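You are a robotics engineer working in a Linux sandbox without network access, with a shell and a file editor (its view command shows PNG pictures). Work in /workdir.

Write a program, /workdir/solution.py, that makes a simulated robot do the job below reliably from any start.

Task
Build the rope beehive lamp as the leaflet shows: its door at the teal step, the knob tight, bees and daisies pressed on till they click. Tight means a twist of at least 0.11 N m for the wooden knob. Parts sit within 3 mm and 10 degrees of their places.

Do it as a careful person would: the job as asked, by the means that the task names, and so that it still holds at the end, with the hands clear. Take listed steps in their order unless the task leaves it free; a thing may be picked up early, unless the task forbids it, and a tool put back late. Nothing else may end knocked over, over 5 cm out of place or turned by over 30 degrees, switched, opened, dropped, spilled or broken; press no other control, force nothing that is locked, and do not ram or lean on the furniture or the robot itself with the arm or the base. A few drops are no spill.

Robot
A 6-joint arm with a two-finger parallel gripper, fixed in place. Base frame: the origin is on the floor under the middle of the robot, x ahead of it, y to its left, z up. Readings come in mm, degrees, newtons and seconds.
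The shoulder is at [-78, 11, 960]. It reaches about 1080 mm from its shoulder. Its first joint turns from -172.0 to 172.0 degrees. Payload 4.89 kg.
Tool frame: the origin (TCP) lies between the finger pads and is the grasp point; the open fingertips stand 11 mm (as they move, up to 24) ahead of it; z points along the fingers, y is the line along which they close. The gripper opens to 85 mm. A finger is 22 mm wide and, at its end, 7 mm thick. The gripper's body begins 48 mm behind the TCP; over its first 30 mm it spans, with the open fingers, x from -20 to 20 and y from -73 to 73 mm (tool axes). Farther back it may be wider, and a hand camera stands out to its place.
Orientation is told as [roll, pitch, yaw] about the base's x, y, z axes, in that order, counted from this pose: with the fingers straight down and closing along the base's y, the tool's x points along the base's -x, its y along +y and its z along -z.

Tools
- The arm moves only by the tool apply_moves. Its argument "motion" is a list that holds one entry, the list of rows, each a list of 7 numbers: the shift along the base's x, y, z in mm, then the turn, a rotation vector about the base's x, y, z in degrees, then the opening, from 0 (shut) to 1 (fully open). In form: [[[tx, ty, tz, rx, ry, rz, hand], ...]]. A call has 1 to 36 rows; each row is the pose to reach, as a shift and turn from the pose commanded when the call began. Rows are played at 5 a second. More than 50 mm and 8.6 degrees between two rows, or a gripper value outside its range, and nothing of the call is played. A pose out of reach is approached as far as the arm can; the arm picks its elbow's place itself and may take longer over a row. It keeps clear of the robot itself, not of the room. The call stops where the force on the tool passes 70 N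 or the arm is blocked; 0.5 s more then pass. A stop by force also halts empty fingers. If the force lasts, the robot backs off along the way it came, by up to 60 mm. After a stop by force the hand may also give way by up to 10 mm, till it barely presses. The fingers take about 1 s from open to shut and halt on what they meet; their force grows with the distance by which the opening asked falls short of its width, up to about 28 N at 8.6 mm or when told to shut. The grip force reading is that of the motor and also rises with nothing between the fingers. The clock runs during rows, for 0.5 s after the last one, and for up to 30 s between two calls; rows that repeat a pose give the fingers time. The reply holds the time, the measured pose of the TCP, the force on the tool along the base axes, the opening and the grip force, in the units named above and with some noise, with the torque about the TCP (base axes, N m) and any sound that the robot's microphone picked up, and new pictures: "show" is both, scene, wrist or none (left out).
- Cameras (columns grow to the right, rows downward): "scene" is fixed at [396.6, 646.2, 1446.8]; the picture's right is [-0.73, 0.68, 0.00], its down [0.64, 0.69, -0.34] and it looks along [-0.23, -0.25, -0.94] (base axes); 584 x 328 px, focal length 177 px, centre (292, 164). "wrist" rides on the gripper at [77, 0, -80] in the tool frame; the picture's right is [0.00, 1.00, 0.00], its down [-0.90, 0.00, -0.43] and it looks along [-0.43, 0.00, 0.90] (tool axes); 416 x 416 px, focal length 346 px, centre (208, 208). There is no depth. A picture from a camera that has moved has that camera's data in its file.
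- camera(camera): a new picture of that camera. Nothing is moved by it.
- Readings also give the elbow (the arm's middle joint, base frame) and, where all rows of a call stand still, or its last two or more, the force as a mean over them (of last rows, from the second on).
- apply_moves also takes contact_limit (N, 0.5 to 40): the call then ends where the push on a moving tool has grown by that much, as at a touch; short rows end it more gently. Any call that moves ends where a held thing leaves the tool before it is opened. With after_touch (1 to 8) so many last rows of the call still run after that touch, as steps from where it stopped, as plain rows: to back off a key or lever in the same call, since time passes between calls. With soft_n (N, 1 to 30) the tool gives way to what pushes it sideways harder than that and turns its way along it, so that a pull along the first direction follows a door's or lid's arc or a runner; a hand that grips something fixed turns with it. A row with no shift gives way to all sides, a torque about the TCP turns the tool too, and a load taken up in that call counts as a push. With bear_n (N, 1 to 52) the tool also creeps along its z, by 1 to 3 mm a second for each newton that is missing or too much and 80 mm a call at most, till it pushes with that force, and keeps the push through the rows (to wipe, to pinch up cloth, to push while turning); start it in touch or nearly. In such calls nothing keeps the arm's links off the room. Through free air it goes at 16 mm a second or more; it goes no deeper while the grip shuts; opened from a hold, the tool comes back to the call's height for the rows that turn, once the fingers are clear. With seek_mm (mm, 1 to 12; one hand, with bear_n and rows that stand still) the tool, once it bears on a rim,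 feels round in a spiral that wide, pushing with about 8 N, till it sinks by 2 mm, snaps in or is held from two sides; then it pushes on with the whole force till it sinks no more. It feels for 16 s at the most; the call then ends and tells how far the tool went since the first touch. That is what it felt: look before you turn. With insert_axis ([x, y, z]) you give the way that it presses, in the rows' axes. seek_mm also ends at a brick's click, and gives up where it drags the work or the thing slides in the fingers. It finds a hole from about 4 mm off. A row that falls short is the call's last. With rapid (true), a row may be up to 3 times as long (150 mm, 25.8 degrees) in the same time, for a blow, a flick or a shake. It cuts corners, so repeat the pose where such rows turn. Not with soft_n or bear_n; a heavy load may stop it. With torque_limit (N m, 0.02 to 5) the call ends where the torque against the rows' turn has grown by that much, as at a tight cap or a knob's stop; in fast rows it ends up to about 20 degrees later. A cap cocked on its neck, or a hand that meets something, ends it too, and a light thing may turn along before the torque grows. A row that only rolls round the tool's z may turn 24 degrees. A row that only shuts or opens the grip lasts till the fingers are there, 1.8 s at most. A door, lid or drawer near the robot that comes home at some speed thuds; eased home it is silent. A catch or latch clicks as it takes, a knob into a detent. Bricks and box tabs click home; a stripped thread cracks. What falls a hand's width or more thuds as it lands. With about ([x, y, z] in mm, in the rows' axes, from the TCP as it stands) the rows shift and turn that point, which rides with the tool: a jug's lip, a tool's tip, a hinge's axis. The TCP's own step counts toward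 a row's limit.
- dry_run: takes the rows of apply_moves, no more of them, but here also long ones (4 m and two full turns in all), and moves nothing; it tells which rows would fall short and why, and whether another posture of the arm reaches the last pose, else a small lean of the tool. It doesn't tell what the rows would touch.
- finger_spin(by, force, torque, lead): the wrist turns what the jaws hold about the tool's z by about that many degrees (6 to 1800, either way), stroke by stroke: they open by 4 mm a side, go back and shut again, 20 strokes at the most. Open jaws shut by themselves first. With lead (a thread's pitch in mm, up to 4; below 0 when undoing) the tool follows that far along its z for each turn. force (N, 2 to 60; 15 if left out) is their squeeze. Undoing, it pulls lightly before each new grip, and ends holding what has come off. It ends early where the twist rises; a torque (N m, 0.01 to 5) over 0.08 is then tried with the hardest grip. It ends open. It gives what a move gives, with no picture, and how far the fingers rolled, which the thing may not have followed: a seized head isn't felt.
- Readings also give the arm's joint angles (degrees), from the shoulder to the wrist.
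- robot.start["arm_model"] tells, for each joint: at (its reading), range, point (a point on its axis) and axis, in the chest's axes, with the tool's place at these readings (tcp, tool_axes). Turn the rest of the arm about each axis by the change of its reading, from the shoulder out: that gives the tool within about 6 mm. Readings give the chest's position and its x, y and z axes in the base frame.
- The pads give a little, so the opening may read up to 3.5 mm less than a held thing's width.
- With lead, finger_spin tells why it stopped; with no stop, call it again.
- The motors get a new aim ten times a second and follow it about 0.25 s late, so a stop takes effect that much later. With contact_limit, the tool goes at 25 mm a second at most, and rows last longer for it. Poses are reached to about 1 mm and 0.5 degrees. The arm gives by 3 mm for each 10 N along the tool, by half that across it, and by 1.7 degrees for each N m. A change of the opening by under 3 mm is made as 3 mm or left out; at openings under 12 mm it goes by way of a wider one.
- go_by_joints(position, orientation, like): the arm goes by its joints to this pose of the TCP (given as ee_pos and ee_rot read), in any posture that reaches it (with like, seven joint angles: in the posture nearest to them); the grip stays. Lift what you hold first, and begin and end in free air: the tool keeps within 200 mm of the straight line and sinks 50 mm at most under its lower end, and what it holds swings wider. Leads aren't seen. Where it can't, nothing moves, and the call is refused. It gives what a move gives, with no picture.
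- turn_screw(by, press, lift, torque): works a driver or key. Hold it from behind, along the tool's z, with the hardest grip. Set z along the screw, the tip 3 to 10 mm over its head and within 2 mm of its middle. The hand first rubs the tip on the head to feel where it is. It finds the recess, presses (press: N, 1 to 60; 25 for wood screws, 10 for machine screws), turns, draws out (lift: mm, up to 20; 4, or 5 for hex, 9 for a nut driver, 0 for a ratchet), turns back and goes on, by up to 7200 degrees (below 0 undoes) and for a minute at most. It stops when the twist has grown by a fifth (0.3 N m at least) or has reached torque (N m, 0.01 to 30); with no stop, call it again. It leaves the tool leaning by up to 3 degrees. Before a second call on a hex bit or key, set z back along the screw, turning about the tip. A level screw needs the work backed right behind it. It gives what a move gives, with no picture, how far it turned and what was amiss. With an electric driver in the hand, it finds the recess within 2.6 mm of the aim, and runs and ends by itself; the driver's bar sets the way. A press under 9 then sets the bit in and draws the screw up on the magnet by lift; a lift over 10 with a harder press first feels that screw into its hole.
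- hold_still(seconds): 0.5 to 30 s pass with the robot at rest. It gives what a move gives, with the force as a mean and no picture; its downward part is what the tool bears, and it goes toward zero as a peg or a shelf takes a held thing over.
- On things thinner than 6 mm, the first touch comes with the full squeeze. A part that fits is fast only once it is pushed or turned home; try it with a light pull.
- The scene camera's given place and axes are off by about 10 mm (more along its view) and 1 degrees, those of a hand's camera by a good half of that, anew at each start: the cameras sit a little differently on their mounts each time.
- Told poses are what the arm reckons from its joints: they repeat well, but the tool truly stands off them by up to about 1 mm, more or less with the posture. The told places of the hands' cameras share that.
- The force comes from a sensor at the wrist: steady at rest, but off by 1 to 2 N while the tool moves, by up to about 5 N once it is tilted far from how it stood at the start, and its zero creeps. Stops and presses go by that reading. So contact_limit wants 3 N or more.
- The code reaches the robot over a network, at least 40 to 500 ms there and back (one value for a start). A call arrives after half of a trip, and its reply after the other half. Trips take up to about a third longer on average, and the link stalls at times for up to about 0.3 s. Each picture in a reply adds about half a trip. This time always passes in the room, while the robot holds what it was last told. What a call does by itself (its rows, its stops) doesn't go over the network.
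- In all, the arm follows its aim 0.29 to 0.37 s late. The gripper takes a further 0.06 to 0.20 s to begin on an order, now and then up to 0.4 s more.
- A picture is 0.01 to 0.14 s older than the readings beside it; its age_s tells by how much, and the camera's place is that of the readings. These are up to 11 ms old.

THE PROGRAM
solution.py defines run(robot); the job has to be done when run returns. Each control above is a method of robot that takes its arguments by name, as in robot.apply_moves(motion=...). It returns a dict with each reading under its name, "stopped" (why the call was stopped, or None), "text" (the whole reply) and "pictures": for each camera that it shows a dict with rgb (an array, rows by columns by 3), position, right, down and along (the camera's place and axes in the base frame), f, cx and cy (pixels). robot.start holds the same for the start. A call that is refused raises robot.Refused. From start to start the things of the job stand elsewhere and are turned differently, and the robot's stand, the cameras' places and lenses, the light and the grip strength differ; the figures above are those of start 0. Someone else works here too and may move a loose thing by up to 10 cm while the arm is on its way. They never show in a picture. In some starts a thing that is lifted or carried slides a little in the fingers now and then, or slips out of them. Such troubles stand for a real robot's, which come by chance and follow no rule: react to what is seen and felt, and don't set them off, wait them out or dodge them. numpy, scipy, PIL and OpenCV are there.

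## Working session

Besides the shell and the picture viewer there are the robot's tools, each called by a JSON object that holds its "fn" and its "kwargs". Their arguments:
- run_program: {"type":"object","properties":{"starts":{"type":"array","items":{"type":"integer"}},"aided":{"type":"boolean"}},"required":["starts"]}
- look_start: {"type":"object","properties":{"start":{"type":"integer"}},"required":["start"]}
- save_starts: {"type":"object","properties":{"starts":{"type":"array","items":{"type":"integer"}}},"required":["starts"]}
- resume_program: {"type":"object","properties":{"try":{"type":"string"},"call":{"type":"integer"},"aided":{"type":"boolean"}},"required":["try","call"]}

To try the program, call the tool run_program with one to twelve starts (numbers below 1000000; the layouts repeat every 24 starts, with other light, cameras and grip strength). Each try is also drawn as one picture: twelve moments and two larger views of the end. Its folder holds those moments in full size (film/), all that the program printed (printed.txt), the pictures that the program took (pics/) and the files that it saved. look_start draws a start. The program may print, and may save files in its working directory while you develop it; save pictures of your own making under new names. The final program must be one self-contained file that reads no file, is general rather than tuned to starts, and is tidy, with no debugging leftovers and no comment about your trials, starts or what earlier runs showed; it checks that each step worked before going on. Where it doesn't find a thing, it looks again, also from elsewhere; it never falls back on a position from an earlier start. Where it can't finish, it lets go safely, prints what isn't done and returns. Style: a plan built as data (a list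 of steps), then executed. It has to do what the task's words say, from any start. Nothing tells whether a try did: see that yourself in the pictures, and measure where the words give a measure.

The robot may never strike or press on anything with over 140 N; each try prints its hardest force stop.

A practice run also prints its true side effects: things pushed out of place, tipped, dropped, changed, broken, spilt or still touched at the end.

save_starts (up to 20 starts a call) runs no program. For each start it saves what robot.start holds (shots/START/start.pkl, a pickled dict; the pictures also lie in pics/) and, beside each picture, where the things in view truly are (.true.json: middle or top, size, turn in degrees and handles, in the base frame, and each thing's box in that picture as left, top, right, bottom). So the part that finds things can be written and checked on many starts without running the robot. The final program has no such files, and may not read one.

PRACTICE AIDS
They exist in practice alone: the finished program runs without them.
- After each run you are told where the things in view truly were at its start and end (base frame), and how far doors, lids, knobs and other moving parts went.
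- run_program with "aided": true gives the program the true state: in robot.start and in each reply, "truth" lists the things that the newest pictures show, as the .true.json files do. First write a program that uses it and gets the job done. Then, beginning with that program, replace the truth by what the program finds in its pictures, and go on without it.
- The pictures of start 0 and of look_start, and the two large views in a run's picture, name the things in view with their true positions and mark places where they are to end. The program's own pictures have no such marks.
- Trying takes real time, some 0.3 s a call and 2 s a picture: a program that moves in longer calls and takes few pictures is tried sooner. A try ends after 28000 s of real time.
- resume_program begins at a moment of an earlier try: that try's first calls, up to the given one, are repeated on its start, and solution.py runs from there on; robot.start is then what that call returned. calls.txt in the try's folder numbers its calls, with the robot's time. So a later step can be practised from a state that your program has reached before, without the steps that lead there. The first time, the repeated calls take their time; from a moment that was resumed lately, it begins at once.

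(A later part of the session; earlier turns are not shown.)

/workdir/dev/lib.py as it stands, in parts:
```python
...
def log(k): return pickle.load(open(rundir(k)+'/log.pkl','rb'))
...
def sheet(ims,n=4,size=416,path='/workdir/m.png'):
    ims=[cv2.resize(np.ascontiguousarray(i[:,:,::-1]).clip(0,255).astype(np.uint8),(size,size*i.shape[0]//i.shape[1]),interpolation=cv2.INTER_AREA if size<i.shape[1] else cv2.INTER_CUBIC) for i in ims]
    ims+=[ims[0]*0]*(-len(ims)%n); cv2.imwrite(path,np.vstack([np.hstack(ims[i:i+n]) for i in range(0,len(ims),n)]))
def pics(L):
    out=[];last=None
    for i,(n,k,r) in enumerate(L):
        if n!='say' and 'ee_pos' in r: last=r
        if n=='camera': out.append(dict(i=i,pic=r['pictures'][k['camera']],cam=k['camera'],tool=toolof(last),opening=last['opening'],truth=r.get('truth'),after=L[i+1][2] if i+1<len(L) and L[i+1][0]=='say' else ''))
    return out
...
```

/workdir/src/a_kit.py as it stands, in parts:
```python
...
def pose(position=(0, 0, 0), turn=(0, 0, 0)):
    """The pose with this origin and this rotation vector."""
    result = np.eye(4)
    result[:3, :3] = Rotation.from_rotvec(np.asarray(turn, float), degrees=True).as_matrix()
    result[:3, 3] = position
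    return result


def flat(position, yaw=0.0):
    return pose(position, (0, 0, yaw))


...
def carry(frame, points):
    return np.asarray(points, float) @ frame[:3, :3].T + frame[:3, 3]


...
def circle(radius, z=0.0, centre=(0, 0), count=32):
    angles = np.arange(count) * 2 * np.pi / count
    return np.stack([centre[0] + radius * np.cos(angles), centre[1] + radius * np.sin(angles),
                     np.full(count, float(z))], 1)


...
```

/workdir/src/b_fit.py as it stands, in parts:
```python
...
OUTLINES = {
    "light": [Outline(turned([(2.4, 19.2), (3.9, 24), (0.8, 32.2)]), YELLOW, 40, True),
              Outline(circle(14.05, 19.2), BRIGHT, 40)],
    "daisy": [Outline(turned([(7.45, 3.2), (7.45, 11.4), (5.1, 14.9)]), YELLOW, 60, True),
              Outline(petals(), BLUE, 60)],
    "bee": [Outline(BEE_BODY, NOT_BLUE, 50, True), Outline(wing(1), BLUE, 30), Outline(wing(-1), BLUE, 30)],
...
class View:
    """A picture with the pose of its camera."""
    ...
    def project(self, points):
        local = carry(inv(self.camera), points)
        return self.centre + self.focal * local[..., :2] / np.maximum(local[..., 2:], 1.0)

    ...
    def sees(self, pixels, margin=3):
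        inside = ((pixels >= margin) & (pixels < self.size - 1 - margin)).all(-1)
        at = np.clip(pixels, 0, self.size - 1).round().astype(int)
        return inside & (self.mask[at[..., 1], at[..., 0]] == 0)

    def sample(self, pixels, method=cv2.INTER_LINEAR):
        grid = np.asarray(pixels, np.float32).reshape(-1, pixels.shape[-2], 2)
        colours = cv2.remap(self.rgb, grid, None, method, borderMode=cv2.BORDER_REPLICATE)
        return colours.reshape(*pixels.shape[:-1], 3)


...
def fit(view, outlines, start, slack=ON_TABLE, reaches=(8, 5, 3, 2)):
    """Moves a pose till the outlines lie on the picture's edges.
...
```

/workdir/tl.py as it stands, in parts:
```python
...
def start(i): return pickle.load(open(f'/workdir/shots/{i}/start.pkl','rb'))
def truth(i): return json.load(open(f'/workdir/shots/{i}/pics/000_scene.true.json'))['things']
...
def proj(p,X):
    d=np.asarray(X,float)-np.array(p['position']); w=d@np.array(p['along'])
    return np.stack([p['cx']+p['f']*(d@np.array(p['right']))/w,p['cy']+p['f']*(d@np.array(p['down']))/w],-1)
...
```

```bash
cd /workdir && cat src/e_job.py
```

```text
# ---------------------------------------------------------------- the job

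TRAVEL_HEIGHT = 215.0       # of the TCP over the table, clear of the finished lamp
SURVEY_HEIGHT = 300.0
ATTEMPTS = 5


@dataclass(eq=False)
class Part:
    kind: Kind
    frame: np.ndarray


def grasp_of(kind, heading, lean):
    """The tool's pose in the frame of the part that it grips."""
    return hand((0, 0, kind.tips + 5), heading, lean) @ pose((0, 0, 5 - tip_reach(kind.width)))


def body_of(kind):
    """Points on a cylinder round the part."""
    return turned([(kind.radius, 0), (kind.radius, kind.height)])


class Workshop:
    """What is known of the table, and the skills that the plan's steps call on."""

    def __init__(self, robot):
        self.arm = Arm(robot)
        self.base = None
        self.table = None
        self.loose = []
        self.done = []
        self.held = None        # the gripped part, with its frame in the tool's frame

    # -- knowing the table

    def ahead(self):
        """The direction from the robot to the base."""
        return bearing(self.base[:3, 3] - self.arm.shoulder)

    def seat(self, step):
        return self.base @ pose(step.seat)

    def pillars(self, without=None, post=True):
        """The things on the table as upright cylinders."""
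        lamp = [(0, 0, BASE_RADIUS, 0), *[(x, y, 4, z + PIN_HEIGHT) for x, y, z in STEMS]]
        lamp += [(0, 0, 8.5, STUD_HEIGHT)] if post else []
        lamp += [(*step.seat[:2], step.kind.radius, step.seat[2] + step.kind.height) for step in self.done]
        rows = []
        for x, y, radius, top in lamp:
            at = carry(self.base, (x, y, top))
            rows.append((*at[:2], radius, at[2]))
        rows += [(*part.frame[:2, 3], part.kind.radius, part.frame[2, 3] + part.kind.height)
                 for part in self.loose if part is not without]
        return np.array(rows)

    def overhead(self, tool, height=TRAVEL_HEIGHT):
        return self.arm.within_reach(raised(tool, self.table + height - tool[2, 3]))

    def travel(self, tool, height=TRAVEL_HEIGHT):
        """Takes the empty hand up and across to above this pose."""
        here = self.arm.aim
        rise = [self.overhead(here)] if here[2, 3] < self.table + TRAVEL_HEIGHT - 5 else []
        self.arm.move(*rise, self.overhead(tool, height))

    def viewpoint(self, target, heading, lean, distance):
        """The tool pose that puts a point in the middle of the hand camera's picture."""
        tool = hand(target, heading, lean) @ pose(-np.array(CAMERA_PLACE) - distance * np.array(CAMERA_AXIS))
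        return self.arm.within_reach(tool)

    def measure_base(self, base):
        """Looks at the base from several sides to calibrate the hand camera and fix the table's height."""
        ahead = bearing(base[:3, 3] - self.arm.shoulder)
        views = []
        for turn, lean in ((-100, 0), (-55, 22), (0, 0), (25, 22), (80, 0)):
            self.arm.move(self.viewpoint(base[:3, 3], ahead + turn, lean, 330 + lean))
            views.append(self.arm.look())
        mount, base, miss = calibrate(views, base)
        _say('calib', mount[:3, 3], turn_of(mount), base[:3, 3], yaw_of(base), miss)
        if miss > 0.8:
            raise Trouble("the views of the base do not agree")
        self.arm.mount, self.base, self.table = mount, base, base[2, 3] - BASE_HEIGHT

    def track_base(self, view, reaches=(8, 5, 3, 2)):
        """Brings the base's pose up to date from a picture."""
        seats = [step.seat[:2] for step in self.done]
        outlines = BASE_OUTLINES + [outline for outline, centre in zip(SOCKET_OUTLINES + PEG_OUTLINES, SOCKETS + PEGS)
                                    if centre not in seats]
        for step in self.done:
            view.hide(carry(self.seat(step), body_of(step.kind)))
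        base, share = fit(view, outlines, self.base, reaches=reaches)
        _say('  base', (inv(self.base) @ base)[:3, 3], '%.2f' % yaw_of(inv(self.base) @ base), '%.2f' % share)
        if share < 0.6:
            raise Trouble("the base is not where it was")
        self.base = flat(base[:3, 3], yaw_of(base))

    def survey(self):
        """Looks over the table and lists the loose parts."""
        distance = np.hypot(*(self.base[:3, 3] - self.arm.shoulder)[:2])
        found = []
        for back, sides in ((230, (-480, -240, 0, 240, 480)), (40, (420, 210, -210, -420))):
            for side in sides:
                heading = self.ahead() + np.degrees(side / distance)
                self.travel(hand(self.arm.shoulder + (distance - back) * towards(heading), heading), SURVEY_HEIGHT)
                found += self.find_parts(self.arm.look())
        self.loose = []
        for part in found:
            if all(gap(part.frame, other.frame) > 15 for other in self.loose):
                self.loose.append(part)

    # -- taking a part

    def headings(self, step, part):
        """The ways to grip a part: (lean, heading in its frame, headings allowed in the base's frame)."""
        kind = step.kind
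        any_way = np.arange(0, 360, 15.0)
        if kind is LIGHT:
            inward = bearing(-np.array(step.seat))
            return [(10, heading, inward + np.arange(-30, 31, 10)) for heading in any_way]
        if kind is KNOB:
            return [(0, heading, any_way) for heading in any_way]
        options = any_way if kind in (DAISY, NARROW, TOP) else (0.0, 180.0)
        return [(lean, heading, heading + np.arange(kind.symmetry) * 360 / kind.symmetry)
                for heading in options for lean in (0, 8, -8)]

    def cost(self, tool, points, pillars):
        """How awkward a pose is: out of reach, close to things, or with the camera towards the leaflet."""
        if not (self.arm.reaches(tool) and self.arm.reaches(raised(tool, 45))):
            return np.inf
        room = clearance(carry(tool, points), pillars)
        leaflet = self.base[:3, 3] + 220 * towards(self.ahead())
        distance = np.linalg.norm((carry(tool, CAMERA_PLACE) - leaflet)[:2])
        return max(0, 8 - room) ** 2 + 0.02 * max(0, 500 - distance) + 0.01 * abs(self.arm.posture(tool)[1])

    def choose_grasp(self, step, part):
        """The cheapest way to grip a part and fit it: (cost, grasp, heading in the base's frame)."""
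        kind = step.kind
        round_table, round_lamp = self.pillars(part), self.pillars(post=step.seat[:2] != (0, 0))
        open_hand, shut_hand = hand_points(kind.gape), hand_points(kind.width + 8)
        seat = raised(self.seat(step), self.free_slide(step))
        best, fitting = (np.inf, None, None), {}
        for lean, heading, choices in self.headings(step, part):
            grasp = grasp_of(kind, heading, lean)
            taking = self.cost(part.frame @ grasp, open_hand, round_table) + abs(lean)
            for choice in choices if taking < best[0] else ():
                key = (lean, round(choice) % 360)
                if key not in fitting:
                    outward = bearing(step.seat) - choice if any(step.seat[:2]) else 180
                    fitting[key] = (self.cost(seat @ grasp_of(kind, choice, lean), shut_hand, round_lamp)
                                    + 0.1 * abs(wrap(outward - 180)))
                if taking + fitting[key] < best[0]:
                    best = (taking + fitting[key], grasp, choice)
        return best

    def free_slide(self, step):
        """How far over its seat a coil must be let go, because the post would meet the gripper's palm."""
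        if step.kind.family != "coil":
            return 0.0
        return max(0.0, STUD_HEIGHT + 3 - PALM_DEPTH - grasp_of(step.kind, 0, 0)[2, 3] - step.seat[2])

    def refit(self, part, view, reaches=(8, 5, 3, 2)):
        """Brings a loose part's pose up to date from a picture; tells whether it was seen."""
        frame, share = fit(view, OUTLINES[part.kind.family], part.frame, reaches=reaches)
        _say('  refit', (inv(part.frame) @ frame)[:3, 3], '%.2f' % yaw_of(inv(part.frame) @ frame), '%.2f' % share)
        if share > 0.55:
            part.frame = flat(frame[:3, 3], yaw_of(frame if part.kind.symmetry else part.frame))
        return share > 0.55

    def spot(self, kind):
        """Goes over a loose part of this kind and finds it afresh."""
        for _ in range(3):
            for part in [part for part in self.loose if part.kind is kind]:
                self.travel(hand(part.frame[:3, 3], bearing(part.frame[:3, 3] - self.arm.shoulder))
                            @ pose((30, 0, 0)))
                seen = [other for other in self.find_parts(self.arm.look()) if other.kind is kind]
                self.loose.remove(part)
                if seen:
                    nearest = min(seen, key=lambda other: gap(other.frame, part.frame))
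                    self.loose = [other for other in self.loose if gap(other.frame, nearest.frame) > 15]
                    self.loose.insert(0, nearest)
                    return nearest
            self.survey()
        raise Trouble(f"no {kind.name} is to be seen")

    def draw_nearer(self, part):
        """Takes a coil that lies too far away by its rope and slides it towards the robot."""
        kind, arm = part.kind, self.arm
        inward = bearing(arm.shoulder - part.frame[:3, 3])
        pillars = self.pillars(part)
        rim = circle(kind.radius, self.table)
        shifts = [length * towards(inward + turn) for length in (70, 100, 130) for turn in range(-60, 61, 15)]

        def merit(shift):
            room = min(clearance(rim + np.r_[(part.frame[:3, 3] + share * shift)[:2], 0], pillars)
                       for share in (0.25, 0.5, 0.75, 1))
            stretch = arm.posture(hand(part.frame[:3, 3] + shift + (0, 0, 75), 0))[2]
            return 3 * min(room, 12) + min(stretch, 30) - 0.05 * np.linalg.norm(shift)

        shift = max(shifts, key=merit)
        sides = [side for side in inward + np.arange(-45, 46, 5)
                 if abs(wrap(side - yaw_of(part.frame), 180)) > 40
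                 and (kind is not DOOR or abs(wrap(side - yaw_of(part.frame) + 90)) > 38)]
        side = min(sides, key=lambda angle: abs(angle - inward))
        spot = part.frame[:3, 3] + (kind.radius - ROPE_RADIUS) * towards(side) + (0, 0, ROPE_RADIUS)
        grips = [pose(spot, -lean * towards(side - 90)) @ hand((0, 0, 0), side + turn) @ pose((0, 0, -19.5))
                 for lean in range(0, 25, 4) for turn in (90, -90)]
        grips = [grip for grip in grips if arm.reaches(grip) and arm.reaches(grip @ pose((0, 0, -30)))]
        if not grips:
            raise Trouble(f"the {kind.name} is out of reach")
        grip = grips[0]
        _say('draw', shift, tilt_of(grip))
        self.travel(grip)
        arm.set_opening(30)
        arm.move(grip @ pose((0, 0, -30)))
        if arm.feel(grip, 5, 3):
            raise Trouble("the fingers met something beside the rope")
        arm.set_opening(0)
        arm.feel(pose(shift) @ grip, 8, 5)
        arm.set_opening(30)
        arm.move(arm.aim @ pose((0, 0, -30)))
        part.frame = pose(shift) @ part.frame

    def take(self, step):
        """Finds a part for this step and grips it; gives the heading to fit it at."""
        kind, arm = step.kind, self.arm
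        self.loose.sort(key=lambda part: self.choose_grasp(step, part)[0] if part.kind is kind else 0)
        part = self.spot(kind)
        cost, grasp, heading = self.choose_grasp(step, part)
        if grasp is None and kind.family == "coil":
            self.draw_nearer(part)
            part = self.spot(kind)
            cost, grasp, heading = self.choose_grasp(step, part)
        if grasp is None:
            raise Trouble(f"the {kind.name} is out of reach")
        _say('take', step.name, part.frame[:3, 3], '%.0f' % yaw_of(part.frame), 'cost %.1f' % cost, 'lean %.0f' % tilt_of(grasp), heading)
        self.travel(part.frame @ grasp)
        arm.set_opening(kind.gape)
        arm.move(raised(part.frame @ grasp, kind.height + 10))
        if not self.refit(part, arm.look()):
            raise Trouble(f"the {kind.name} is not where it was")
        if arm.feel(part.frame @ grasp, 5, 4):
            raise Trouble(f"the fingers met something beside the {kind.name}")
        arm.set_opening(0)
        _say('  grip', arm.opening, arm.reply['finger_force'])
        if abs(arm.opening - kind.width) > 4 or not self.refit(part, arm.look(), (5, 3, 2)):
            raise Trouble(f"the fingers missed the {kind.name}")
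        self.loose.remove(part)
        spare = heading - yaw_of(grasp @ inv(hand((0, 0, 0), 0)))
        self.held = Part(kind, inv(arm.tool) @ part.frame @ flat((0, 0, 0), -spare))

    # -- bringing it to its seat

    def over_seat(self, step, height, offset=(0, 0)):
        """The tool pose that puts the held part this high over its seat."""
        return pose((*offset, height)) @ self.seat(step) @ inv(self.held.frame)

    def height_over_seat(self, step):
        return (inv(self.seat(step)) @ self.arm.tool @ self.held.frame)[2, 3]

    def entry(self, step):
        """How far over its seat a part first meets the socket, pin or post."""
        if step.seat[:2] == (0, 0):
            return STUD_HEIGHT - step.seat[2]
        return SOCKET_DEPTH if step.kind is LIGHT else PIN_HEIGHT

    def carry_to(self, goal):
        """Carries the held part to a pose, no higher than the things on the way call for."""
        arm = self.arm
        points = np.vstack([hand_points(arm.opening), carry(self.held.frame, body_of(self.held.kind))])
        pillars = self.pillars()
        route = [raised(arm.aim, 25)] + arm.way(raised(arm.aim, 25), goal, 20)
        levels = np.array([tool[2, 3] + lift_needed(carry(tool, points), pillars, 12) for tool in route])
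        levels = np.maximum(levels, np.maximum(np.r_[levels[1:], 0], np.r_[0, levels[:-1]]))
        levels = np.minimum(np.maximum.accumulate(levels), np.maximum.accumulate(levels[::-1])[::-1])
        arm.move(*[arm.within_reach(raised(tool, level - tool[2, 3])) for tool, level in zip(route, levels)], goal)

    def sight(self, step):
        """Measures the held part and the base in one picture."""
        arm, kind = self.arm, step.kind
        view = arm.look()
        before = arm.tool @ self.held.frame
        frame, share = fit(view, OUTLINES[kind.family], before)
        f6, s6 = fit(view, OUTLINES[kind.family], before, (8, 8, 8, 8, 8, 8))
        _say('  held', (inv(before) @ frame)[:3, 3], '%.2f' % yaw_of(inv(before) @ frame), '%.2f' % share, '| free', (inv(before) @ f6)[:3, 3], turn_of(inv(before) @ f6), '%.2f' % s6, arm.opening)
        if share < 0.4:
            raise Trouble(f"the {kind.name} has shifted in the fingers")
        frame = flat(frame[:3, 3], yaw_of(frame if kind.symmetry else before))
        self.held.frame = inv(arm.tool) @ frame
        if kind.family == "coil":
            for angle in range(0, 360, 15):
                view.hide(carry(frame @ flat((0, 0, 0), angle),
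                                turned([(ROPE_RADIUS + 2, 2), (ROPE_RADIUS + 2, 14)], (kind.radius - ROPE_RADIUS, 0))))
            view.hide(carry(frame, np.vstack([oblong(kind.radius, 6, z) for z in (0, COIL_HEIGHT)])))
            view.hide(carry(frame, np.vstack([oblong(12, 12, z) for z in (0, COIL_HEIGHT)])))
        else:
            view.hide(carry(frame, body_of(kind)))
        self.track_base(view)

    def lower(self, step, depth):
        """Lowers the held part till it is `depth` over its seat at the most, feeling for the way in."""
        arm, entry = self.arm, self.entry(step)
        along, across = (self.arm.aim[:2, axis] for axis in (0, 1))
        for x, y in ((0, 0), (1, 0), (-1, 0), (0, 1), (0, -1), (2, 0), (-2, 0)):
            offset = 0.8 * (x * along + y * across) + np.array(_OFF)
            arm.move(self.over_seat(step, entry + 3, offset))
            floor = self.free_slide(step)
            if entry - floor > 25 and not arm.feel(self.over_seat(step, floor + 5, offset), 5, 3):
                pass
            touched = arm.feel(self.over_seat(step, floor or -2.5, offset), 4, 1)
            _say('  lower', x, y, touched, (inv(self.seat(step)) @ arm.tool @ self.held.frame)[:3, 3], arm.force, arm.sounds)
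            if self.height_over_seat(step) < floor + depth:
                return
            arm.move(raised(arm.aim, entry + 3 - self.height_over_seat(step)), pace=10)
        raise Trouble(f"the {step.kind.name} does not go onto its seat")

    def let_go(self):
        self.arm.set_opening(min(FULL_OPENING, self.arm.opening + 9))
        self.held = None

    # -- the ways of fitting

    def set_in(self, step):
        self.lower(step, 2.0)
        self.let_go()

    def thread_on(self, step):
        self.lower(step, 2.5)
        self.let_go()

    def press_on(self, step):
        arm = self.arm
        arm.sounds = ""
        self.lower(step, 3.5)
        for _ in range(6):
            if "snap" in arm.sounds or self.height_over_seat(step) < -3:
                break
            arm.play([raised(arm.aim, -1.5)] * 2)
            _say('  press', '%.2f' % self.height_over_seat(step), arm.force, arm.sounds)
        self.let_go()
        if "snap" not in arm.sounds:
            raise Trouble(f"the {step.kind.name} did not click")

    def screw_on(self, step):
        arm = self.arm
        self.lower(step, 7.5)
        for _ in range(6):
            reply = arm.spin(by=540, lead=1.5, torque=0.14, force=20)
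            _say('  spin', '%.2f' % self.height_over_seat(step), reply['stopped'], reply['text'].split(']]')[-1], arm.force, reply['wrist_torque'], arm.opening)
            arm.look()
            if 'twist' in str(reply['stopped']) + reply['text']:
                break
        self.held = None

    def inspect(self, step):
        """Draws the hand away and checks in a picture that the part sits in its place."""
        arm, kind = self.arm, step.kind
        arm.move(arm.within_reach(raised(arm.aim, max(kind.height + 12, self.entry(step) - self.free_slide(step) + 12))))
        view = arm.look()
        frame, share = fit(view, OUTLINES[kind.family], self.seat(step), (0.5, 0.5, 10, 1, 1, 10))
        miss = inv(self.seat(step)) @ frame
        _say('  inspect', miss[:3, 3], turn_of(miss), '%.2f' % share, arm.sounds)
        self.done.append(step)
        self.track_base(view)

    def perform(self, step):
        self.take(step)
        self.carry_to(self.over_seat(step, self.entry(step) + 12))
        self.sight(step)
        getattr(self, step.action)(step)
        self.inspect(step)

    def recover(self):
        self.arm.move(raised(self.arm.aim, 30))
        self.let_go()
```

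```bash
cd /workdir && cat dev/e4.py dev/rec.py dev/show.py dev/lib.py tl.py; nproc; free -g
```

```text
_OFF = (0, 0)
KINDS = {'battery tea light': LIGHT, 'wooden daisy': DAISY, 'resin bee': BEE, 'wooden knob': KNOB, **{k.name.replace(' ', ' rope '): k for k in COILS}}
def _truth():
    for n, k, r in _LOG[::-1]:
        if n in ('camera', 'start'): return r['truth']
def _find(self, view):
    out = []
    for t in _truth():
        if t['name'] in KINDS and t['foot_top_z'][0] < 745 and t['tilt'] < 10:
            out.append(Part(KINDS[t['name']], flat((*t['centre'][:2], self.table), t['yaw'])))
    return out
Workshop.find_parts = _find
def run(robot):
    shop = Workshop(robot)
    b = [t for t in robot.start['truth'] if 'base' in t['name']][0]
    shop.measure_base(flat((*b['centre'][:2], 772), b['yaw']))
    _say('survey'); shop.survey()
    for step in PLAN:
        for attempt in range(3):
            try:
                shop.perform(step); break
            except Trouble as e:
                _say('TROUBLE', step.name, e); print('TROUBLE', step.name, e)
                if shop.held is not None and shop.arm.opening > 5:
                    shop.arm.look(); return
                shop.held = None; shop.arm.set_opening(max(40, shop.arm.opening)); shop.arm.move(raised(shop.arm.aim, 40)); shop.arm.look()
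        else: return
    shop.travel(shop.viewpoint(shop.base[:3, 3], shop.ahead(), 0, 330), 260); shop.arm.look()


# ---- development only: recorder
import pickle as _pk
_LOG = []
class _Rec:
    def __init__(s, r):
        s._r = r; s.start = r.start; s.Refused = r.Refused; _LOG.append(('start', {}, dict(r.start)))
    def __getattr__(s, n):
        def f(**k):
            r = getattr(s._r, n)(**k); _LOG.append((n, k, dict(r))); return r
        return f
def _say(*a):
    _LOG.append(('say', {}, ' '.join(str(x) for x in a)))
_run = run
def run(robot):
    np.set_printoptions(precision=2, suppress=True, linewidth=160)
    try:
        _run(_Rec(robot))
    finally:
        _pk.dump(_LOG, open('log.pkl', 'wb'))
import pickle,sys,glob
d=sorted(glob.glob('/workdir/runs/*'+sys.argv[1]+'*'))[-1] if len(sys.argv)>1 else sorted(glob.glob('/workdir/runs/*'))[-1]
print(d)
for n,k,r in pickle.load(open(d+'/log.pkl','rb')):
    if n=='say': print(r)
import pickle,glob,sys,numpy as np,cv2
np.set_printoptions(precision=2,suppress=True,linewidth=160)
import types
S=types.ModuleType('S'); sys.modules['S']=S
exec(compile(''.join(open(f).read() for f in sorted(glob.glob('/workdir/src/*.py'))),'src','exec'),S.__dict__)
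globals().update({k:v for k,v in S.__dict__.items() if not k.startswith('__')})
def rundir(k): return sorted(glob.glob('/workdir/runs/*'+k+'*'))[-1]
def log(k): return pickle.load(open(rundir(k)+'/log.pkl','rb'))
def toolof(r): return pose(r['ee_pos'])@pose(turn=Rotation.from_euler('xyz',r['ee_rot'],degrees=True).as_rotvec(degrees=True))@hand((0,0,0),0)
def sheet(ims,n=4,size=416,path='/workdir/m.png'):
    ims=[cv2.resize(np.ascontiguousarray(i[:,:,::-1]).clip(0,255).astype(np.uint8),(size,size*i.shape[0]//i.shape[1]),interpolation=cv2.INTER_AREA if size<i.shape[1] else cv2.INTER_CUBIC) for i in ims]
    ims+=[ims[0]*0]*(-len(ims)%n); cv2.imwrite(path,np.vstack([np.hstack(ims[i:i+n]) for i in range(0,len(ims),n)]))
def pics(L):
    out=[];last=None
    for i,(n,k,r) in enumerate(L):
        if n!='say' and 'ee_pos' in r: last=r
        if n=='camera': out.append(dict(i=i,pic=r['pictures'][k['camera']],cam=k['camera'],tool=toolof(last),opening=last['opening'],truth=r.get('truth'),after=L[i+1][2] if i+1<len(L) and L[i+1][0]=='say' else ''))
    return out
def draw(view,outlines,frame,box=None,S=4,reach=2):
    if box is None:
        c=view.project(frame[:3,3]+[0,0,10]).round().astype(int); box=(c[0]-55,c[1]-55,110)
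    x,y,w=box; x=int(np.clip(x,0,view.size[0]-w)); y=int(np.clip(y,0,view.size[1]-w))
    crop=view.rgb[y:y+w,x:x+w]; im=cv2.resize((crop*min(2,230/np.percentile(crop,99))).clip(0,255).astype(np.uint8),None,fx=S,fy=S,interpolation=cv2.INTER_CUBIC)
    for o in outlines:
        for p in trace(view,o,frame)[1]: cv2.circle(im,tuple((((p-[x,y]+.5)*S-.5)*16).astype(int)),14,(255,0,0),-1,cv2.LINE_AA,4)
    return im
import pickle,json,numpy as np,cv2
def start(i): return pickle.load(open(f'/workdir/shots/{i}/start.pkl','rb'))
def truth(i): return json.load(open(f'/workdir/shots/{i}/pics/000_scene.true.json'))['things']
def ray(p,u,v): return np.array(p['along'])+np.array(p['right'])*(u-p['cx'])/p['f']+np.array(p['down'])*(v-p['cy'])/p['f']
def onz(p,u,v,z):
    d=ray(p,u,v); o=np.array(p['position']); return o+d*(z-o[2])/d[2]
def proj(p,X):
    d=np.asarray(X,float)-np.array(p['position']); w=d@np.array(p['along'])
    return np.stack([p['cx']+p['f']*(d@np.array(p['right']))/w,p['cy']+p['f']*(d@np.array(p['down']))/w],-1)
def load(path):
    p=json.load(open(path.replace('.png','.json'))); p={k:(np.array(v) if isinstance(v,list) else v) for k,v in p.items()}
    p['rgb']=cv2.imread(path)[:,:,::-1].copy(); return p
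2
               total        used        free      shared  buff/cache   available
Mem:               3           0           3           0           0           3
Swap:              0           0           0
```

```bash
cd /workdir && python3 dev/show.py | cut -c1-220 | tail -120; ls runs/009_start0; cat runs/009_start0/calls.txt | tail -5
```

```text
  lower 0 -1 True [ 0.64 -0.33  1.2 ] [0.2 0.1 0.5] 
  press 1.10 [0.4 0.  2.6] 
  press 0.90 [ 0.1 -1.1  6.8] 
  press 0.90 [-0.5 -1.9  8.8] 
  press -0.00 [ 0.1 -1.2 10.7] heard: snap
  inspect [ 0.38 -0.85  0.86] [ 0.19  0.3  -0.94] 0.88 heard: snap
  base [-0.06  0.15  0.  ] 0.01 0.87
take right daisy [283.   590.   740.72] 12 cost 14.0 lean 0 132.0
  refit [0.76 0.5  0.  ] -0.28 0.86
  grip 14.8 27.6
  refit [-0.12  0.03  0.  ] 0.18 0.74
  held [-0.12 -0.23  0.  ] -0.14 0.67 | free [ 0.65 -0.48  1.2 ] [ 3.73 -2.09  0.69] 0.67 14.8
  base [-0.9  -0.11  0.  ] 1.35 0.98
  lower 0 0 True [-0.42 -0.42  1.4 ] [-0.1  0.6  0.9] 
  press 1.30 [-0.1  0.3  2.6] 
  press 0.30 [-1.4 -0.4  5.1] heard: snap
  inspect [-0.29 -0.67  0.63] [ 0.21 -0.18 -0.2 ] 0.90 heard: snap
  base [0.15 0.09 0.  ] -0.62 0.95
take door coil (layer 1) [626.   339.   740.72] -67 cost 6.7 lean 0 180.0
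  refit [-0.18 -2.08  0.  ] -0.02 0.84
  grip 22.0 27.9
  refit [0.17 0.52 0.  ] -0.04 0.85
  held [0.25 0.21 0.  ] -0.61 0.55 | free [-3.38  0.97 -3.08] [ 3.35  4.4  -1.87] 0.61 22.0
  base [ 0.49 -0.54  0.  ] 0.07 0.95
  lower 0 0 False [-0.29  0.38 41.2 ] [-0.26 -0.09  0.24] heard: snap
  inspect [ 0.05 -0.16 -0.22] [0.2  0.09 0.01] 0.64 heard: snap
  base [-0.08 -0.17  0.  ] -0.04 0.94
take door coil (layer 2) [128.   819.   740.72] -36 cost 8.4 lean 0 0.0
  refit [ 0.82 -0.55  0.  ] -0.00 0.89
  grip 22.0 27.7
  refit [0.02 1.62 0.  ] -0.26 0.81
  held [-0.48  0.02  0.  ] 0.22 0.66 | free [-1.57  0.5   1.5 ] [1.74 0.09 0.88] 0.69 22.0
  base [-0.12  0.72  0.  ] 0.04 0.94
  lower 0 0 False [-0.16  0.32 25.49] [ 0.34  0.11 -0.04] heard: snap
  inspect [0.07 0.05 1.55] [0.01 0.1  1.98] 0.73 heard: snap
  base [0.24 0.03 0.  ] 0.00 0.93
draw [-63.41 -77.33   0.  ] 4.000000000000042
take wide coil (layer 3) [154.   881.   740.72] -24 cost 7.7 lean 0 180.0
  refit [1.15 0.73 0.  ] -0.53 0.89
  grip 22.0 27.8
  refit [0.52 0.57 0.  ] -0.39 0.82
TROUBLE wide coil (layer 3) a move was stopped: stopped in row 5: the held thing left the tool; the commanded pose is now the measured one
take wide coil (layer 3) [175.   871.   740.72] -13 cost 7.9 lean 0 180.0
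  refit [1.39 0.33 0.  ] -0.29 0.88
  grip 22.0 28.2
  refit [0.24 0.69 0.  ] -0.54 0.81
  held [0.73 1.02 0.  ] 0.01 0.59 | free [-2.66  1.28 -2.95] [ 1.63  4.05 -1.18] 0.62 22.0
  base [-0.03 -0.44  0.  ] -0.07 0.94
  lower 0 0 False [-0.46 -0.5  10.99] [-0.15 -0.06  0.16] heard: snap
  inspect [0.21 0.1  0.04] [-0.08  0.19  0.4 ] 0.65 heard: snap
  base [ 0.2  -0.14  0.  ] 0.05 0.92
draw [-75.86 -65.16   0.  ] 3.99999999999995
take broad coil (layer 4) [720.   567.   740.72] 10 cost 17.3 lean 0 180.0
  refit [1.57 0.17 0.  ] -0.66 0.97
  grip 22.0 28.1
  refit [ 0.35 -0.26  0.  ] -0.22 0.72
  held [0.94 0.1  0.  ] -0.47 0.56 | free [2.41 0.22 1.89] [ 0.28  0.14 -0.48] 0.65 22.0
  base [-0.01 -0.16  0.  ] 0.01 0.93
  lower 0 0 True [-0.25  0.11 -0.21] [-0.46 -0.4   3.83] heard: snap
  inspect [0.38 0.52 0.64] [-0.43  0.41  0.49] 0.69 heard: snap
  base [0.21 0.23 0.  ] -0.06 0.91
take middle coil (layer 5) [305.   839.   740.72] -41 cost 19.8 lean 0 180.0
  refit [0.81 0.98 0.  ] -0.31 0.98
  grip 22.0 27.8
  refit [0.4  0.73 0.  ] 0.14 0.85
  held [0.8  0.75 0.  ] 0.40 0.52 | free [-3.31  1.12 -3.4 ] [ 1.61  5.43 -1.79] 0.63 22.0
  base [-0.09 -0.28  0.  ] 0.08 0.92
  lower 0 0 True [-0.59  0.34 -0.01] [-0.3  0.7  0.5] heard: snap
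  inspect [0.49 0.4  1.16] [-0.29  0.67 -0.6 ] 0.67 heard: snap
  base [0.1  0.29 0.  ] -0.05 0.92
take narrow coil (layer 6) [610.   624.   740.72] -35 cost 16.4 lean 0 105.0
  refit [0.31 1.43 0.  ] -0.14 0.97
  grip 75.2 27.8
  refit [ 0.09 -0.13  0.  ] -0.02 0.94
  held [-0.02  0.51  0.  ] 0.31 0.78 | free [ 0.1  -0.22  0.72] [-0.25 -0.06  0.28] 0.77 75.2
  base [-0.17  0.05  0.  ] 0.01 0.90
  lower 0 0 True [0.04 0.11 2.29] [0.  0.2 0. ] heard: snap
  inspect [ 0.31 -0.32  0.38] [ 0.5   0.41 -0.12] 0.72 heard: snap
  base [ 0.15 -0.1   0.  ] 0.05 0.90
take top coil (layer 7) [220.   672.   740.72] 16 cost 22.8 lean 0 60.0
  refit [0.73 0.2  0.  ] -0.07 1.00
  grip 58.0 27.4
  refit [ 0.21 -0.09  0.  ] -0.04 0.98
  held [-0.08  1.04  0.  ] 5.03 0.94 | free [-0.57  0.25  1.16] [ 0.25 -0.16  5.08] 0.94 57.6
  base [-0.18  0.26  0.  ] -0.03 0.93
  lower 0 0 True [ 0.23  0.55 -1.01] [-0.08 -0.07  2.68] heard: snap
  inspect [-0.11 -0.2   0.21] [ 0.36 -0.25  0.53] 0.93 heard: snap
  base [ 0.17 -0.12  0.  ] 0.03 0.92
take knob [507.   590.   740.72] -125 cost 14.4 lean 0 105.0
  refit [-0.74 -0.67 -0.  ] -17.67 0.88
  grip 28.0 27.8
  refit [-0.31 -0.08 -0.  ] 30.27 0.52
TROUBLE knob the fingers missed the knob
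take knob [507.   590.   740.72] -125 cost 14.4 lean 0 105.0
  refit [-0.9  -0.37 -0.  ] -18.10 0.94
  grip 28.0 27.6
  refit [-0.41 -0.43 -0.  ] 9.97 0.67
  held [-0.12  2.15  0.  ] -0.82 0.73 | free [ 0.04  2.13 -0.52] [-2.4  -1.23  1.6 ] 0.75 28.0
  base [-0.06 -0.04  0.  ] -0.00 0.91
  lower 0 0 True [-0.11 -0.18  6.98] [0.1 0.1 0.9] heard: snap
  spin 3.91 None 
fingers rolled: 540.0
strokes: 5 [-0.26  0.12  0.28] [0.03, 0.0, -0.01] 42.0
  spin 2.72 None 
fingers rolled: 540.0
strokes: 5 [-0.33  0.02 -0.02] [0.01, -0.06, 0.0] 41.6
  spin 0.95 None 
fingers rolled: 540.0
strokes: 5 [ 0.05 -0.03 -0.18] [0.02, 0.03, 0.0] 41.6
  spin -0.23 None 
fingers rolled: 540.0
strokes: 5 [-0.08  0.2  -0.37] [-0.02, 0.02, -0.01] 41.2
  spin 0.26 the twist at the wrist rose to the torque asked for 
fingers rolled: 104.0
strokes: 3
stopped: the twist at the wrist rose to the torque asked for [-0.3  -0.08 -0.35] [0.04, -0.02, -0.01] 41.2
  inspect [ 0.54 -0.22  1.7 ] [ 0.39 -0.16 -5.19] 0.62 heard: snap
  base [ 0.42 -0.37  0.  ] -4.47 0.59
TROUBLE knob the base is not where it was
TROUBLE knob no knob is to be seen
calls.txt
film
film.png
log.pkl
pics
printed.txt
solution.py
373 860.2 s apply_moves
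374 860.4 s camera
375 862.1 s apply_moves
376 863.6 s apply_moves
377 863.8 s camera
```

View /workdir/start0/pics/000_scene.png

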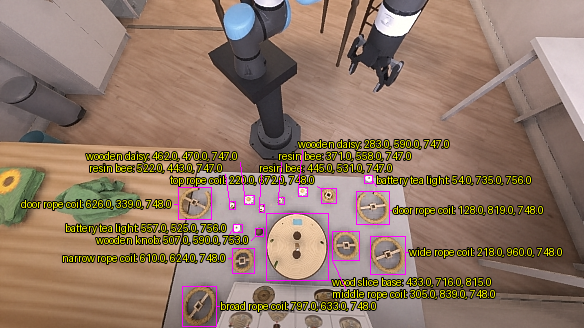

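```bash
cd /workdir && cat > dev/t1.py <<'E'
import sys; sys.path.insert(0,'/workdir/dev'); sys.path.insert(0,'/workdir')
from lib import *
P=pics(log('009'))
sheet([p['pic']['rgb'] for p in P[5:14]],n=3,size=416)
import tl
ims=[]
for i in range(24):
    s=tl.start(i); b=[t for t in tl.truth(i) if 'base' in t['name']]
    p=s['pictures']['scene']
    if not b: print(i,'no base'); ims.append(np.zeros((100,100,3))); continue
    c=tl.proj(p,[*b[0]['centre'][:2],772]).round().astype(int)
    im=cv2.copyMakeBorder(np.asarray(p['rgb']),60,60,60,60,0)
    ims.append(im[c[1]:c[1]+120,c[0]:c[0]+120])
sheet(ims,n=6,size=240,path='/workdir/m0.png')
E
python3 dev/t1.py
```

```text
(no output)
```

View /workdir/m.png

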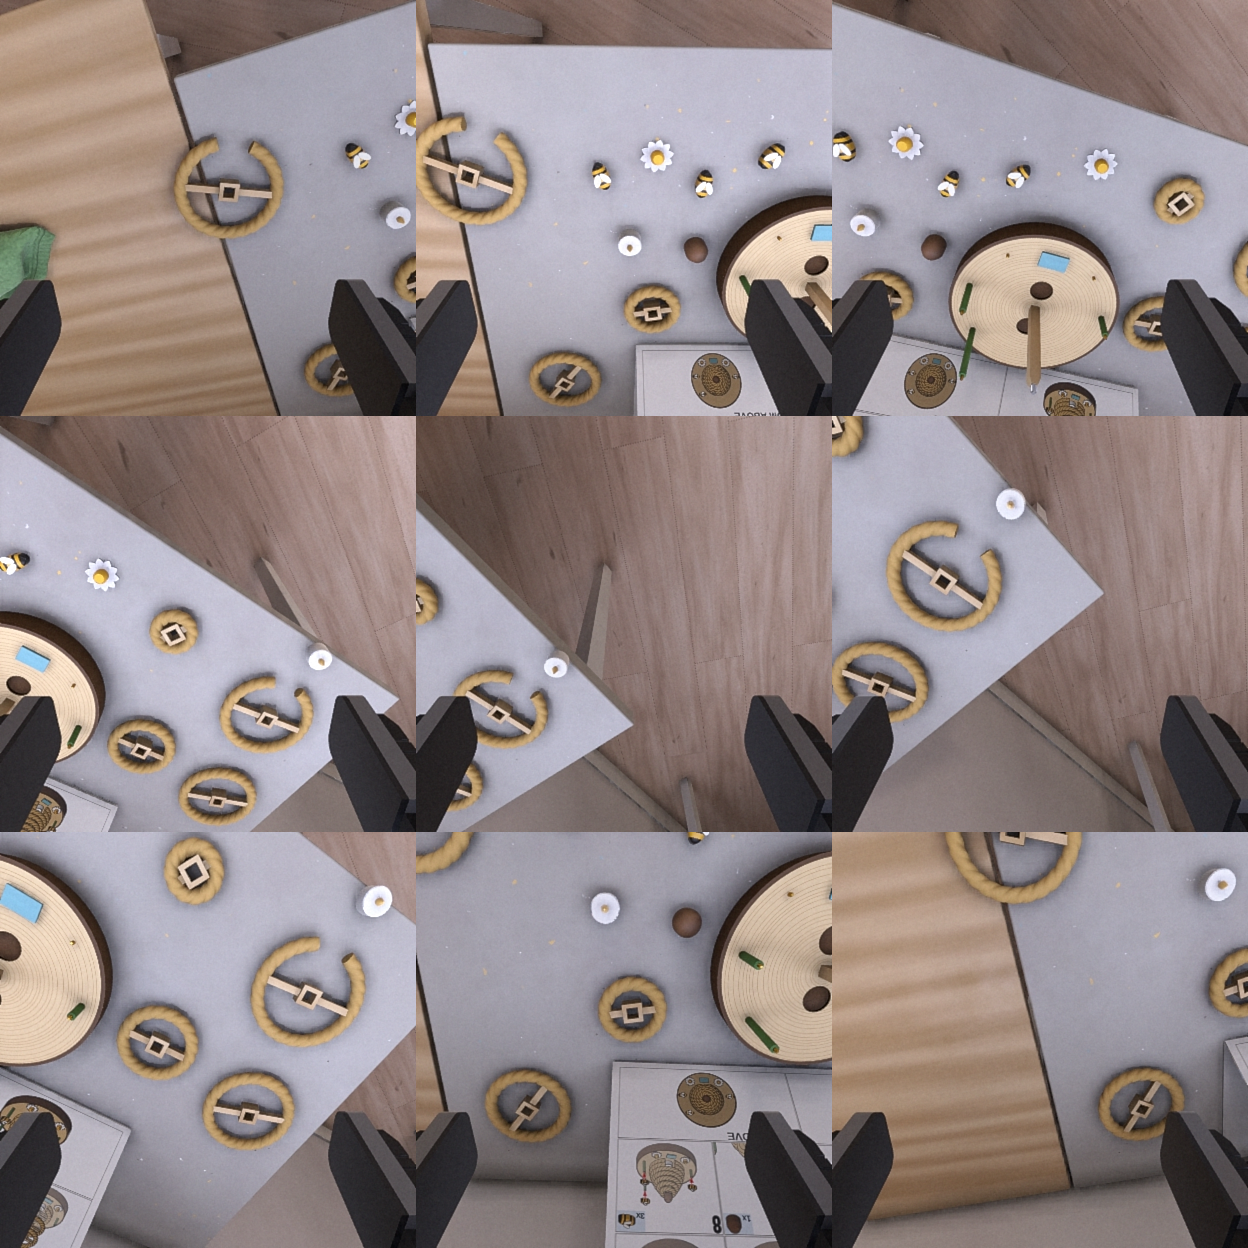

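View /workdir/m0.png

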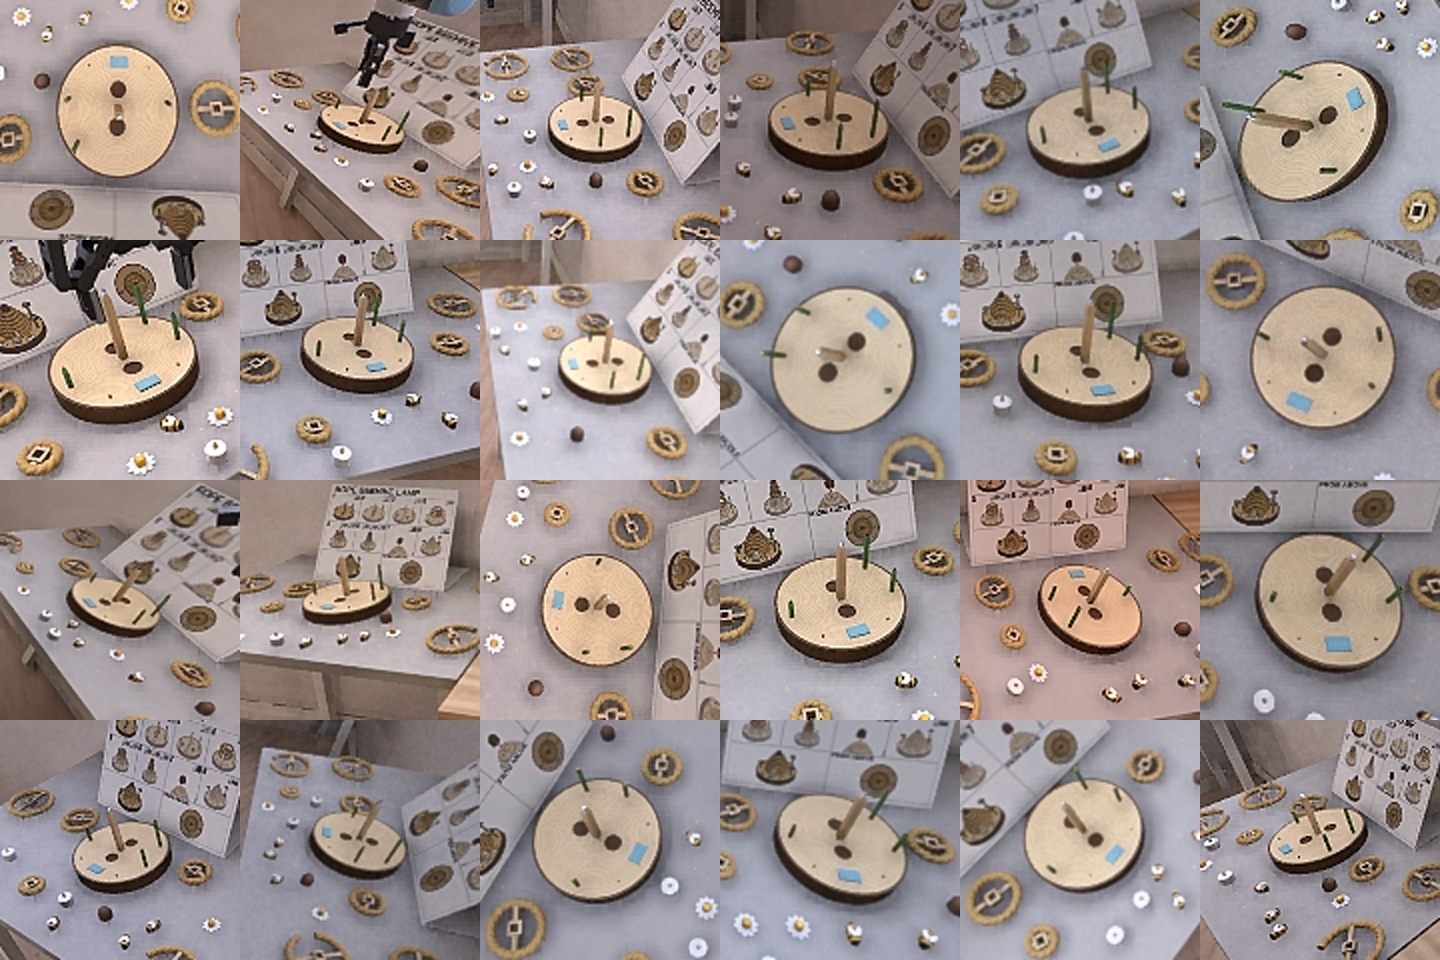

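```bash
cd /workdir && cat > dev/t2.py <<'E'
import sys; sys.path.insert(0,'/workdir/dev'); sys.path.insert(0,'/workdir')
from lib import *
P=pics(log('009'))
M=pose([4,2.4,6.4],[.42,.29,.28])
print([l for n,k,l in log('009') if n=='say'][0])
best={}
for p in P:
    v=View(p['pic'],M,p['tool'],p['opening'])
    for t in p['truth']:
        if t['foot_top_z'][0]>745 or 'base' in t['name'] or not any(w in t['name'] for w in ('bee','daisy','knob','light','coil')): continue
        c=np.array(t['centre'],float); px=v.project(c+circle(20))
        if not v.sees(px).all(): continue
        d=c-v.camera[:3,3]; q=np.linalg.norm(d)*(1+2*np.hypot(*d[:2])/abs(d[2]))
        best.setdefault(t['name'],[]).append((q,v,t))
ims=[]
for name,z,h in (('resin bee',13,25),('wooden daisy',8,25),('wooden knob',18,25),('battery tea light',19,25),('door rope coil',14,75),('top rope coil',14,37.5)):
    for q,v,t in sorted(best[name],key=lambda a:a[0])[:2]:
        g=np.linspace(-h,h,301); X,Y=np.meshgrid(g,-g)
        fr=flat((*t['centre'][:2],740.7),t['yaw'])
        if 'bee' in name or 'coil' in name: fr,_=fit(v,OUTLINES['bee' if 'bee' in name else 'coil'],fr)
        im=v.sample(v.project(carry(fr,np.stack([X,Y,X*0+z],-1))),cv2.INTER_CUBIC)
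        if 'bee' in name:
            print('bee axis'); print(np.c_[g[50:251:10],im[150,50:251:10],im[115,50:251:10]].round().astype(int).tolist())
        else: print(name,np.c_[g[150::15],im[150,150::15],im[150::-15,150]].round().astype(int).tolist())
        im=im.copy(); im[::30,::3]=(255,0,0); im[::3,::30]=(255,0,0)
        ims.append(im)
sheet(ims,n=4,size=301)
E
python3 dev/t2.py
```

```text
calib [3.98 2.4  6.37] [0.42 0.29 0.28] [434.61 716.32 772.72] -45.397306166434255 0.2687630290423448
bee axis
[[-17, 173, 173, 187, 162, 160, 175], [-15, 57, 56, 65, 159, 159, 174], [-13, 54, 50, 52, 157, 157, 168], [-12, 180, 150, 94, 140, 122, 103], [-10, 254, 211, 112, 189, 150, 73], [-8, 263, 224, 149, 196, 163, 103], [-7, 101, 95, 96, 259, 261, 261], [-5, 90, 82, 86, 254, 255, 255], [-3, 246, 204, 133, 254, 255, 255], [-2, 221, 185, 129, 255, 255, 255], [0, 220, 201, 192, 252, 254, 254], [2, 221, 215, 221, 255, 255, 255], [3, 226, 225, 233, 229, 221, 219], [5, 100, 100, 108, 43, 37, 42], [7, 116, 89, 45, 88, 64, 23], [8, 236, 182, 55, 208, 160, 47], [10, 238, 192, 82, 190, 151, 72], [12, 47, 37, 26, 89, 79, 77], [13, 61, 58, 61, 119, 115, 121], [15, 40, 39, 42, 120, 115, 125], [17, 130, 127, 137, 134, 129, 139]]
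bee axis
[[-17, 146, 146, 159, 154, 152, 166], [-15, 52, 49, 57, 149, 151, 163], [-13, 49, 47, 49, 150, 152, 162], [-12, 179, 147, 96, 137, 124, 107], [-10, 233, 189, 99, 182, 144, 79], [-8, 244, 208, 134, 184, 154, 103], [-7, 88, 80, 80, 245, 244, 251], [-5, 81, 72, 75, 235, 235, 253], [-3, 224, 185, 117, 238, 238, 253], [-2, 203, 168, 115, 236, 236, 252], [0, 201, 184, 175, 233, 235, 252], [2, 219, 211, 222, 241, 242, 254], [3, 216, 213, 227, 210, 203, 207], [5, 93, 93, 104, 40, 35, 40], [7, 106, 82, 42, 80, 59, 20], [8, 225, 176, 57, 200, 154, 48], [10, 229, 186, 87, 179, 140, 66], [12, 48, 39, 29, 71, 63, 61], [13, 59, 56, 59, 110, 108, 116], [15, 35, 32, 36, 110, 108, 116], [17, 118, 113, 124, 120, 115, 125]]
wooden daisy [[0, 255, 205, 83, 255, 205, 83], [2, 253, 200, 80, 255, 205, 82], [5, 244, 191, 75, 199, 147, 47], [8, 201, 183, 168, 187, 173, 176], [10, 209, 207, 226, 193, 190, 206], [12, 236, 233, 253, 221, 219, 241], [15, 239, 238, 254, 140, 137, 153], [18, 201, 198, 214, 152, 147, 160], [20, 177, 172, 186, 168, 165, 179], [22, 179, 174, 190, 178, 171, 186], [25, 183, 176, 193, 181, 177, 190]]
wooden daisy [[0, 225, 182, 77, 225, 182, 77], [2, 193, 151, 58, 185, 144, 50], [5, 166, 124, 42, 156, 114, 38], [8, 142, 120, 98, 127, 97, 62], [10, 182, 178, 197, 169, 167, 183], [12, 197, 196, 215, 183, 182, 199], [15, 211, 211, 228, 191, 186, 201], [18, 224, 224, 239, 112, 111, 121], [20, 146, 144, 157, 140, 138, 152], [22, 158, 155, 169, 154, 152, 165], [25, 162, 160, 175, 161, 160, 172]]
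wooden knob [[0, 94, 69, 61, 94, 69, 61], [2, 92, 66, 55, 88, 65, 58], [5, 91, 63, 50, 90, 65, 56], [8, 83, 60, 46, 80, 57, 47], [10, 77, 54, 40, 81, 56, 46], [12, 69, 48, 35, 75, 52, 43], [15, 63, 44, 37, 67, 49, 40], [18, 68, 65, 69, 100, 100, 111], [20, 89, 86, 92, 121, 121, 134], [22, 112, 109, 118, 128, 124, 139], [25, 123, 120, 132, 133, 131, 141]]
wooden knob [[0, 100, 73, 65, 100, 73, 65], [2, 94, 70, 57, 94, 69, 62], [5, 92, 67, 53, 93, 69, 58], [8, 92, 67, 53, 88, 64, 52], [10, 84, 61, 47, 84, 58, 47], [12, 73, 51, 38, 76, 54, 42], [15, 67, 50, 39, 72, 50, 42], [18, 62, 60, 64, 105, 106, 118], [20, 90, 86, 93, 120, 118, 128], [22, 112, 109, 119, 135, 135, 145], [25, 125, 123, 134, 146, 143, 154]]
battery tea light [[0, 131, 102, 69, 131, 102, 69], [2, 133, 101, 64, 148, 117, 77], [5, 165, 156, 154, 150, 125, 101], [8, 221, 223, 246, 220, 222, 242], [10, 232, 236, 252, 230, 231, 250], [12, 237, 241, 253, 232, 235, 250], [15, 227, 231, 247, 187, 189, 206], [18, 173, 171, 189, 180, 178, 196], [20, 173, 174, 190, 184, 182, 201], [22, 178, 178, 196, 184, 183, 202], [25, 184, 184, 201, 181, 183, 198]]
battery tea light [[0, 128, 100, 64, 128, 100, 64], [2, 152, 119, 75, 149, 127, 111], [5, 146, 112, 72, 187, 186, 205], [8, 164, 144, 126, 209, 210, 231], [10, 215, 217, 241, 215, 218, 238], [12, 220, 222, 245, 221, 221, 244], [15, 193, 194, 211, 156, 154, 168], [18, 158, 156, 170, 162, 159, 172], [20, 163, 161, 174, 160, 159, 171], [22, 162, 158, 171, 166, 161, 176], [25, 166, 162, 175, 165, 162, 174]]
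door rope coil [[0, 49, 40, 32, 49, 40, 32], [8, 106, 90, 78, 143, 121, 105], [15, 152, 134, 122, 127, 127, 141], [22, 169, 150, 134, 133, 131, 143], [30, 172, 152, 139, 141, 140, 158], [38, 178, 158, 142, 128, 126, 140], [45, 174, 155, 138, 33, 26, 21], [52, 154, 127, 87, 155, 129, 89], [60, 149, 144, 152, 174, 147, 104], [68, 154, 151, 165, 154, 153, 167], [75, 158, 156, 169, 157, 156, 170]]
door rope coil [[0, 28, 20, 10, 28, 20, 10], [8, 165, 142, 123, 150, 126, 107], [15, 138, 114, 94, 137, 136, 149], [22, 166, 140, 115, 144, 144, 156], [30, 165, 143, 119, 139, 138, 148], [38, 168, 142, 117, 129, 125, 136], [45, 167, 141, 119, 56, 44, 29], [52, 166, 136, 94, 165, 133, 90], [60, 153, 119, 78, 178, 149, 113], [68, 132, 108, 95, 161, 158, 169], [75, 161, 138, 121, 85, 77, 79]]
top rope coil [[0, 29, 22, 14, 29, 22, 14], [4, 59, 49, 35, 53, 38, 25], [8, 134, 118, 106, 72, 54, 41], [11, 170, 154, 144, 179, 158, 145], [15, 106, 83, 54, 100, 79, 53], [19, 156, 126, 84, 152, 123, 84], [22, 168, 140, 97, 181, 153, 108], [26, 166, 155, 149, 184, 183, 203], [30, 176, 174, 192, 183, 183, 202], [34, 177, 174, 192, 184, 183, 201], [38, 58, 53, 51, 189, 189, 208]]
top rope coil [[0, 28, 19, 11, 28, 19, 11], [4, 45, 32, 23, 40, 30, 21], [8, 189, 170, 155, 128, 113, 95], [11, 196, 176, 164, 198, 176, 160], [15, 102, 81, 55, 96, 79, 51], [19, 166, 137, 95, 159, 131, 88], [22, 186, 156, 110, 181, 153, 107], [26, 167, 147, 121, 170, 162, 173], [30, 165, 166, 182, 169, 169, 185], [34, 170, 169, 185, 175, 174, 190], [38, 175, 174, 189, 175, 174, 190]]
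```

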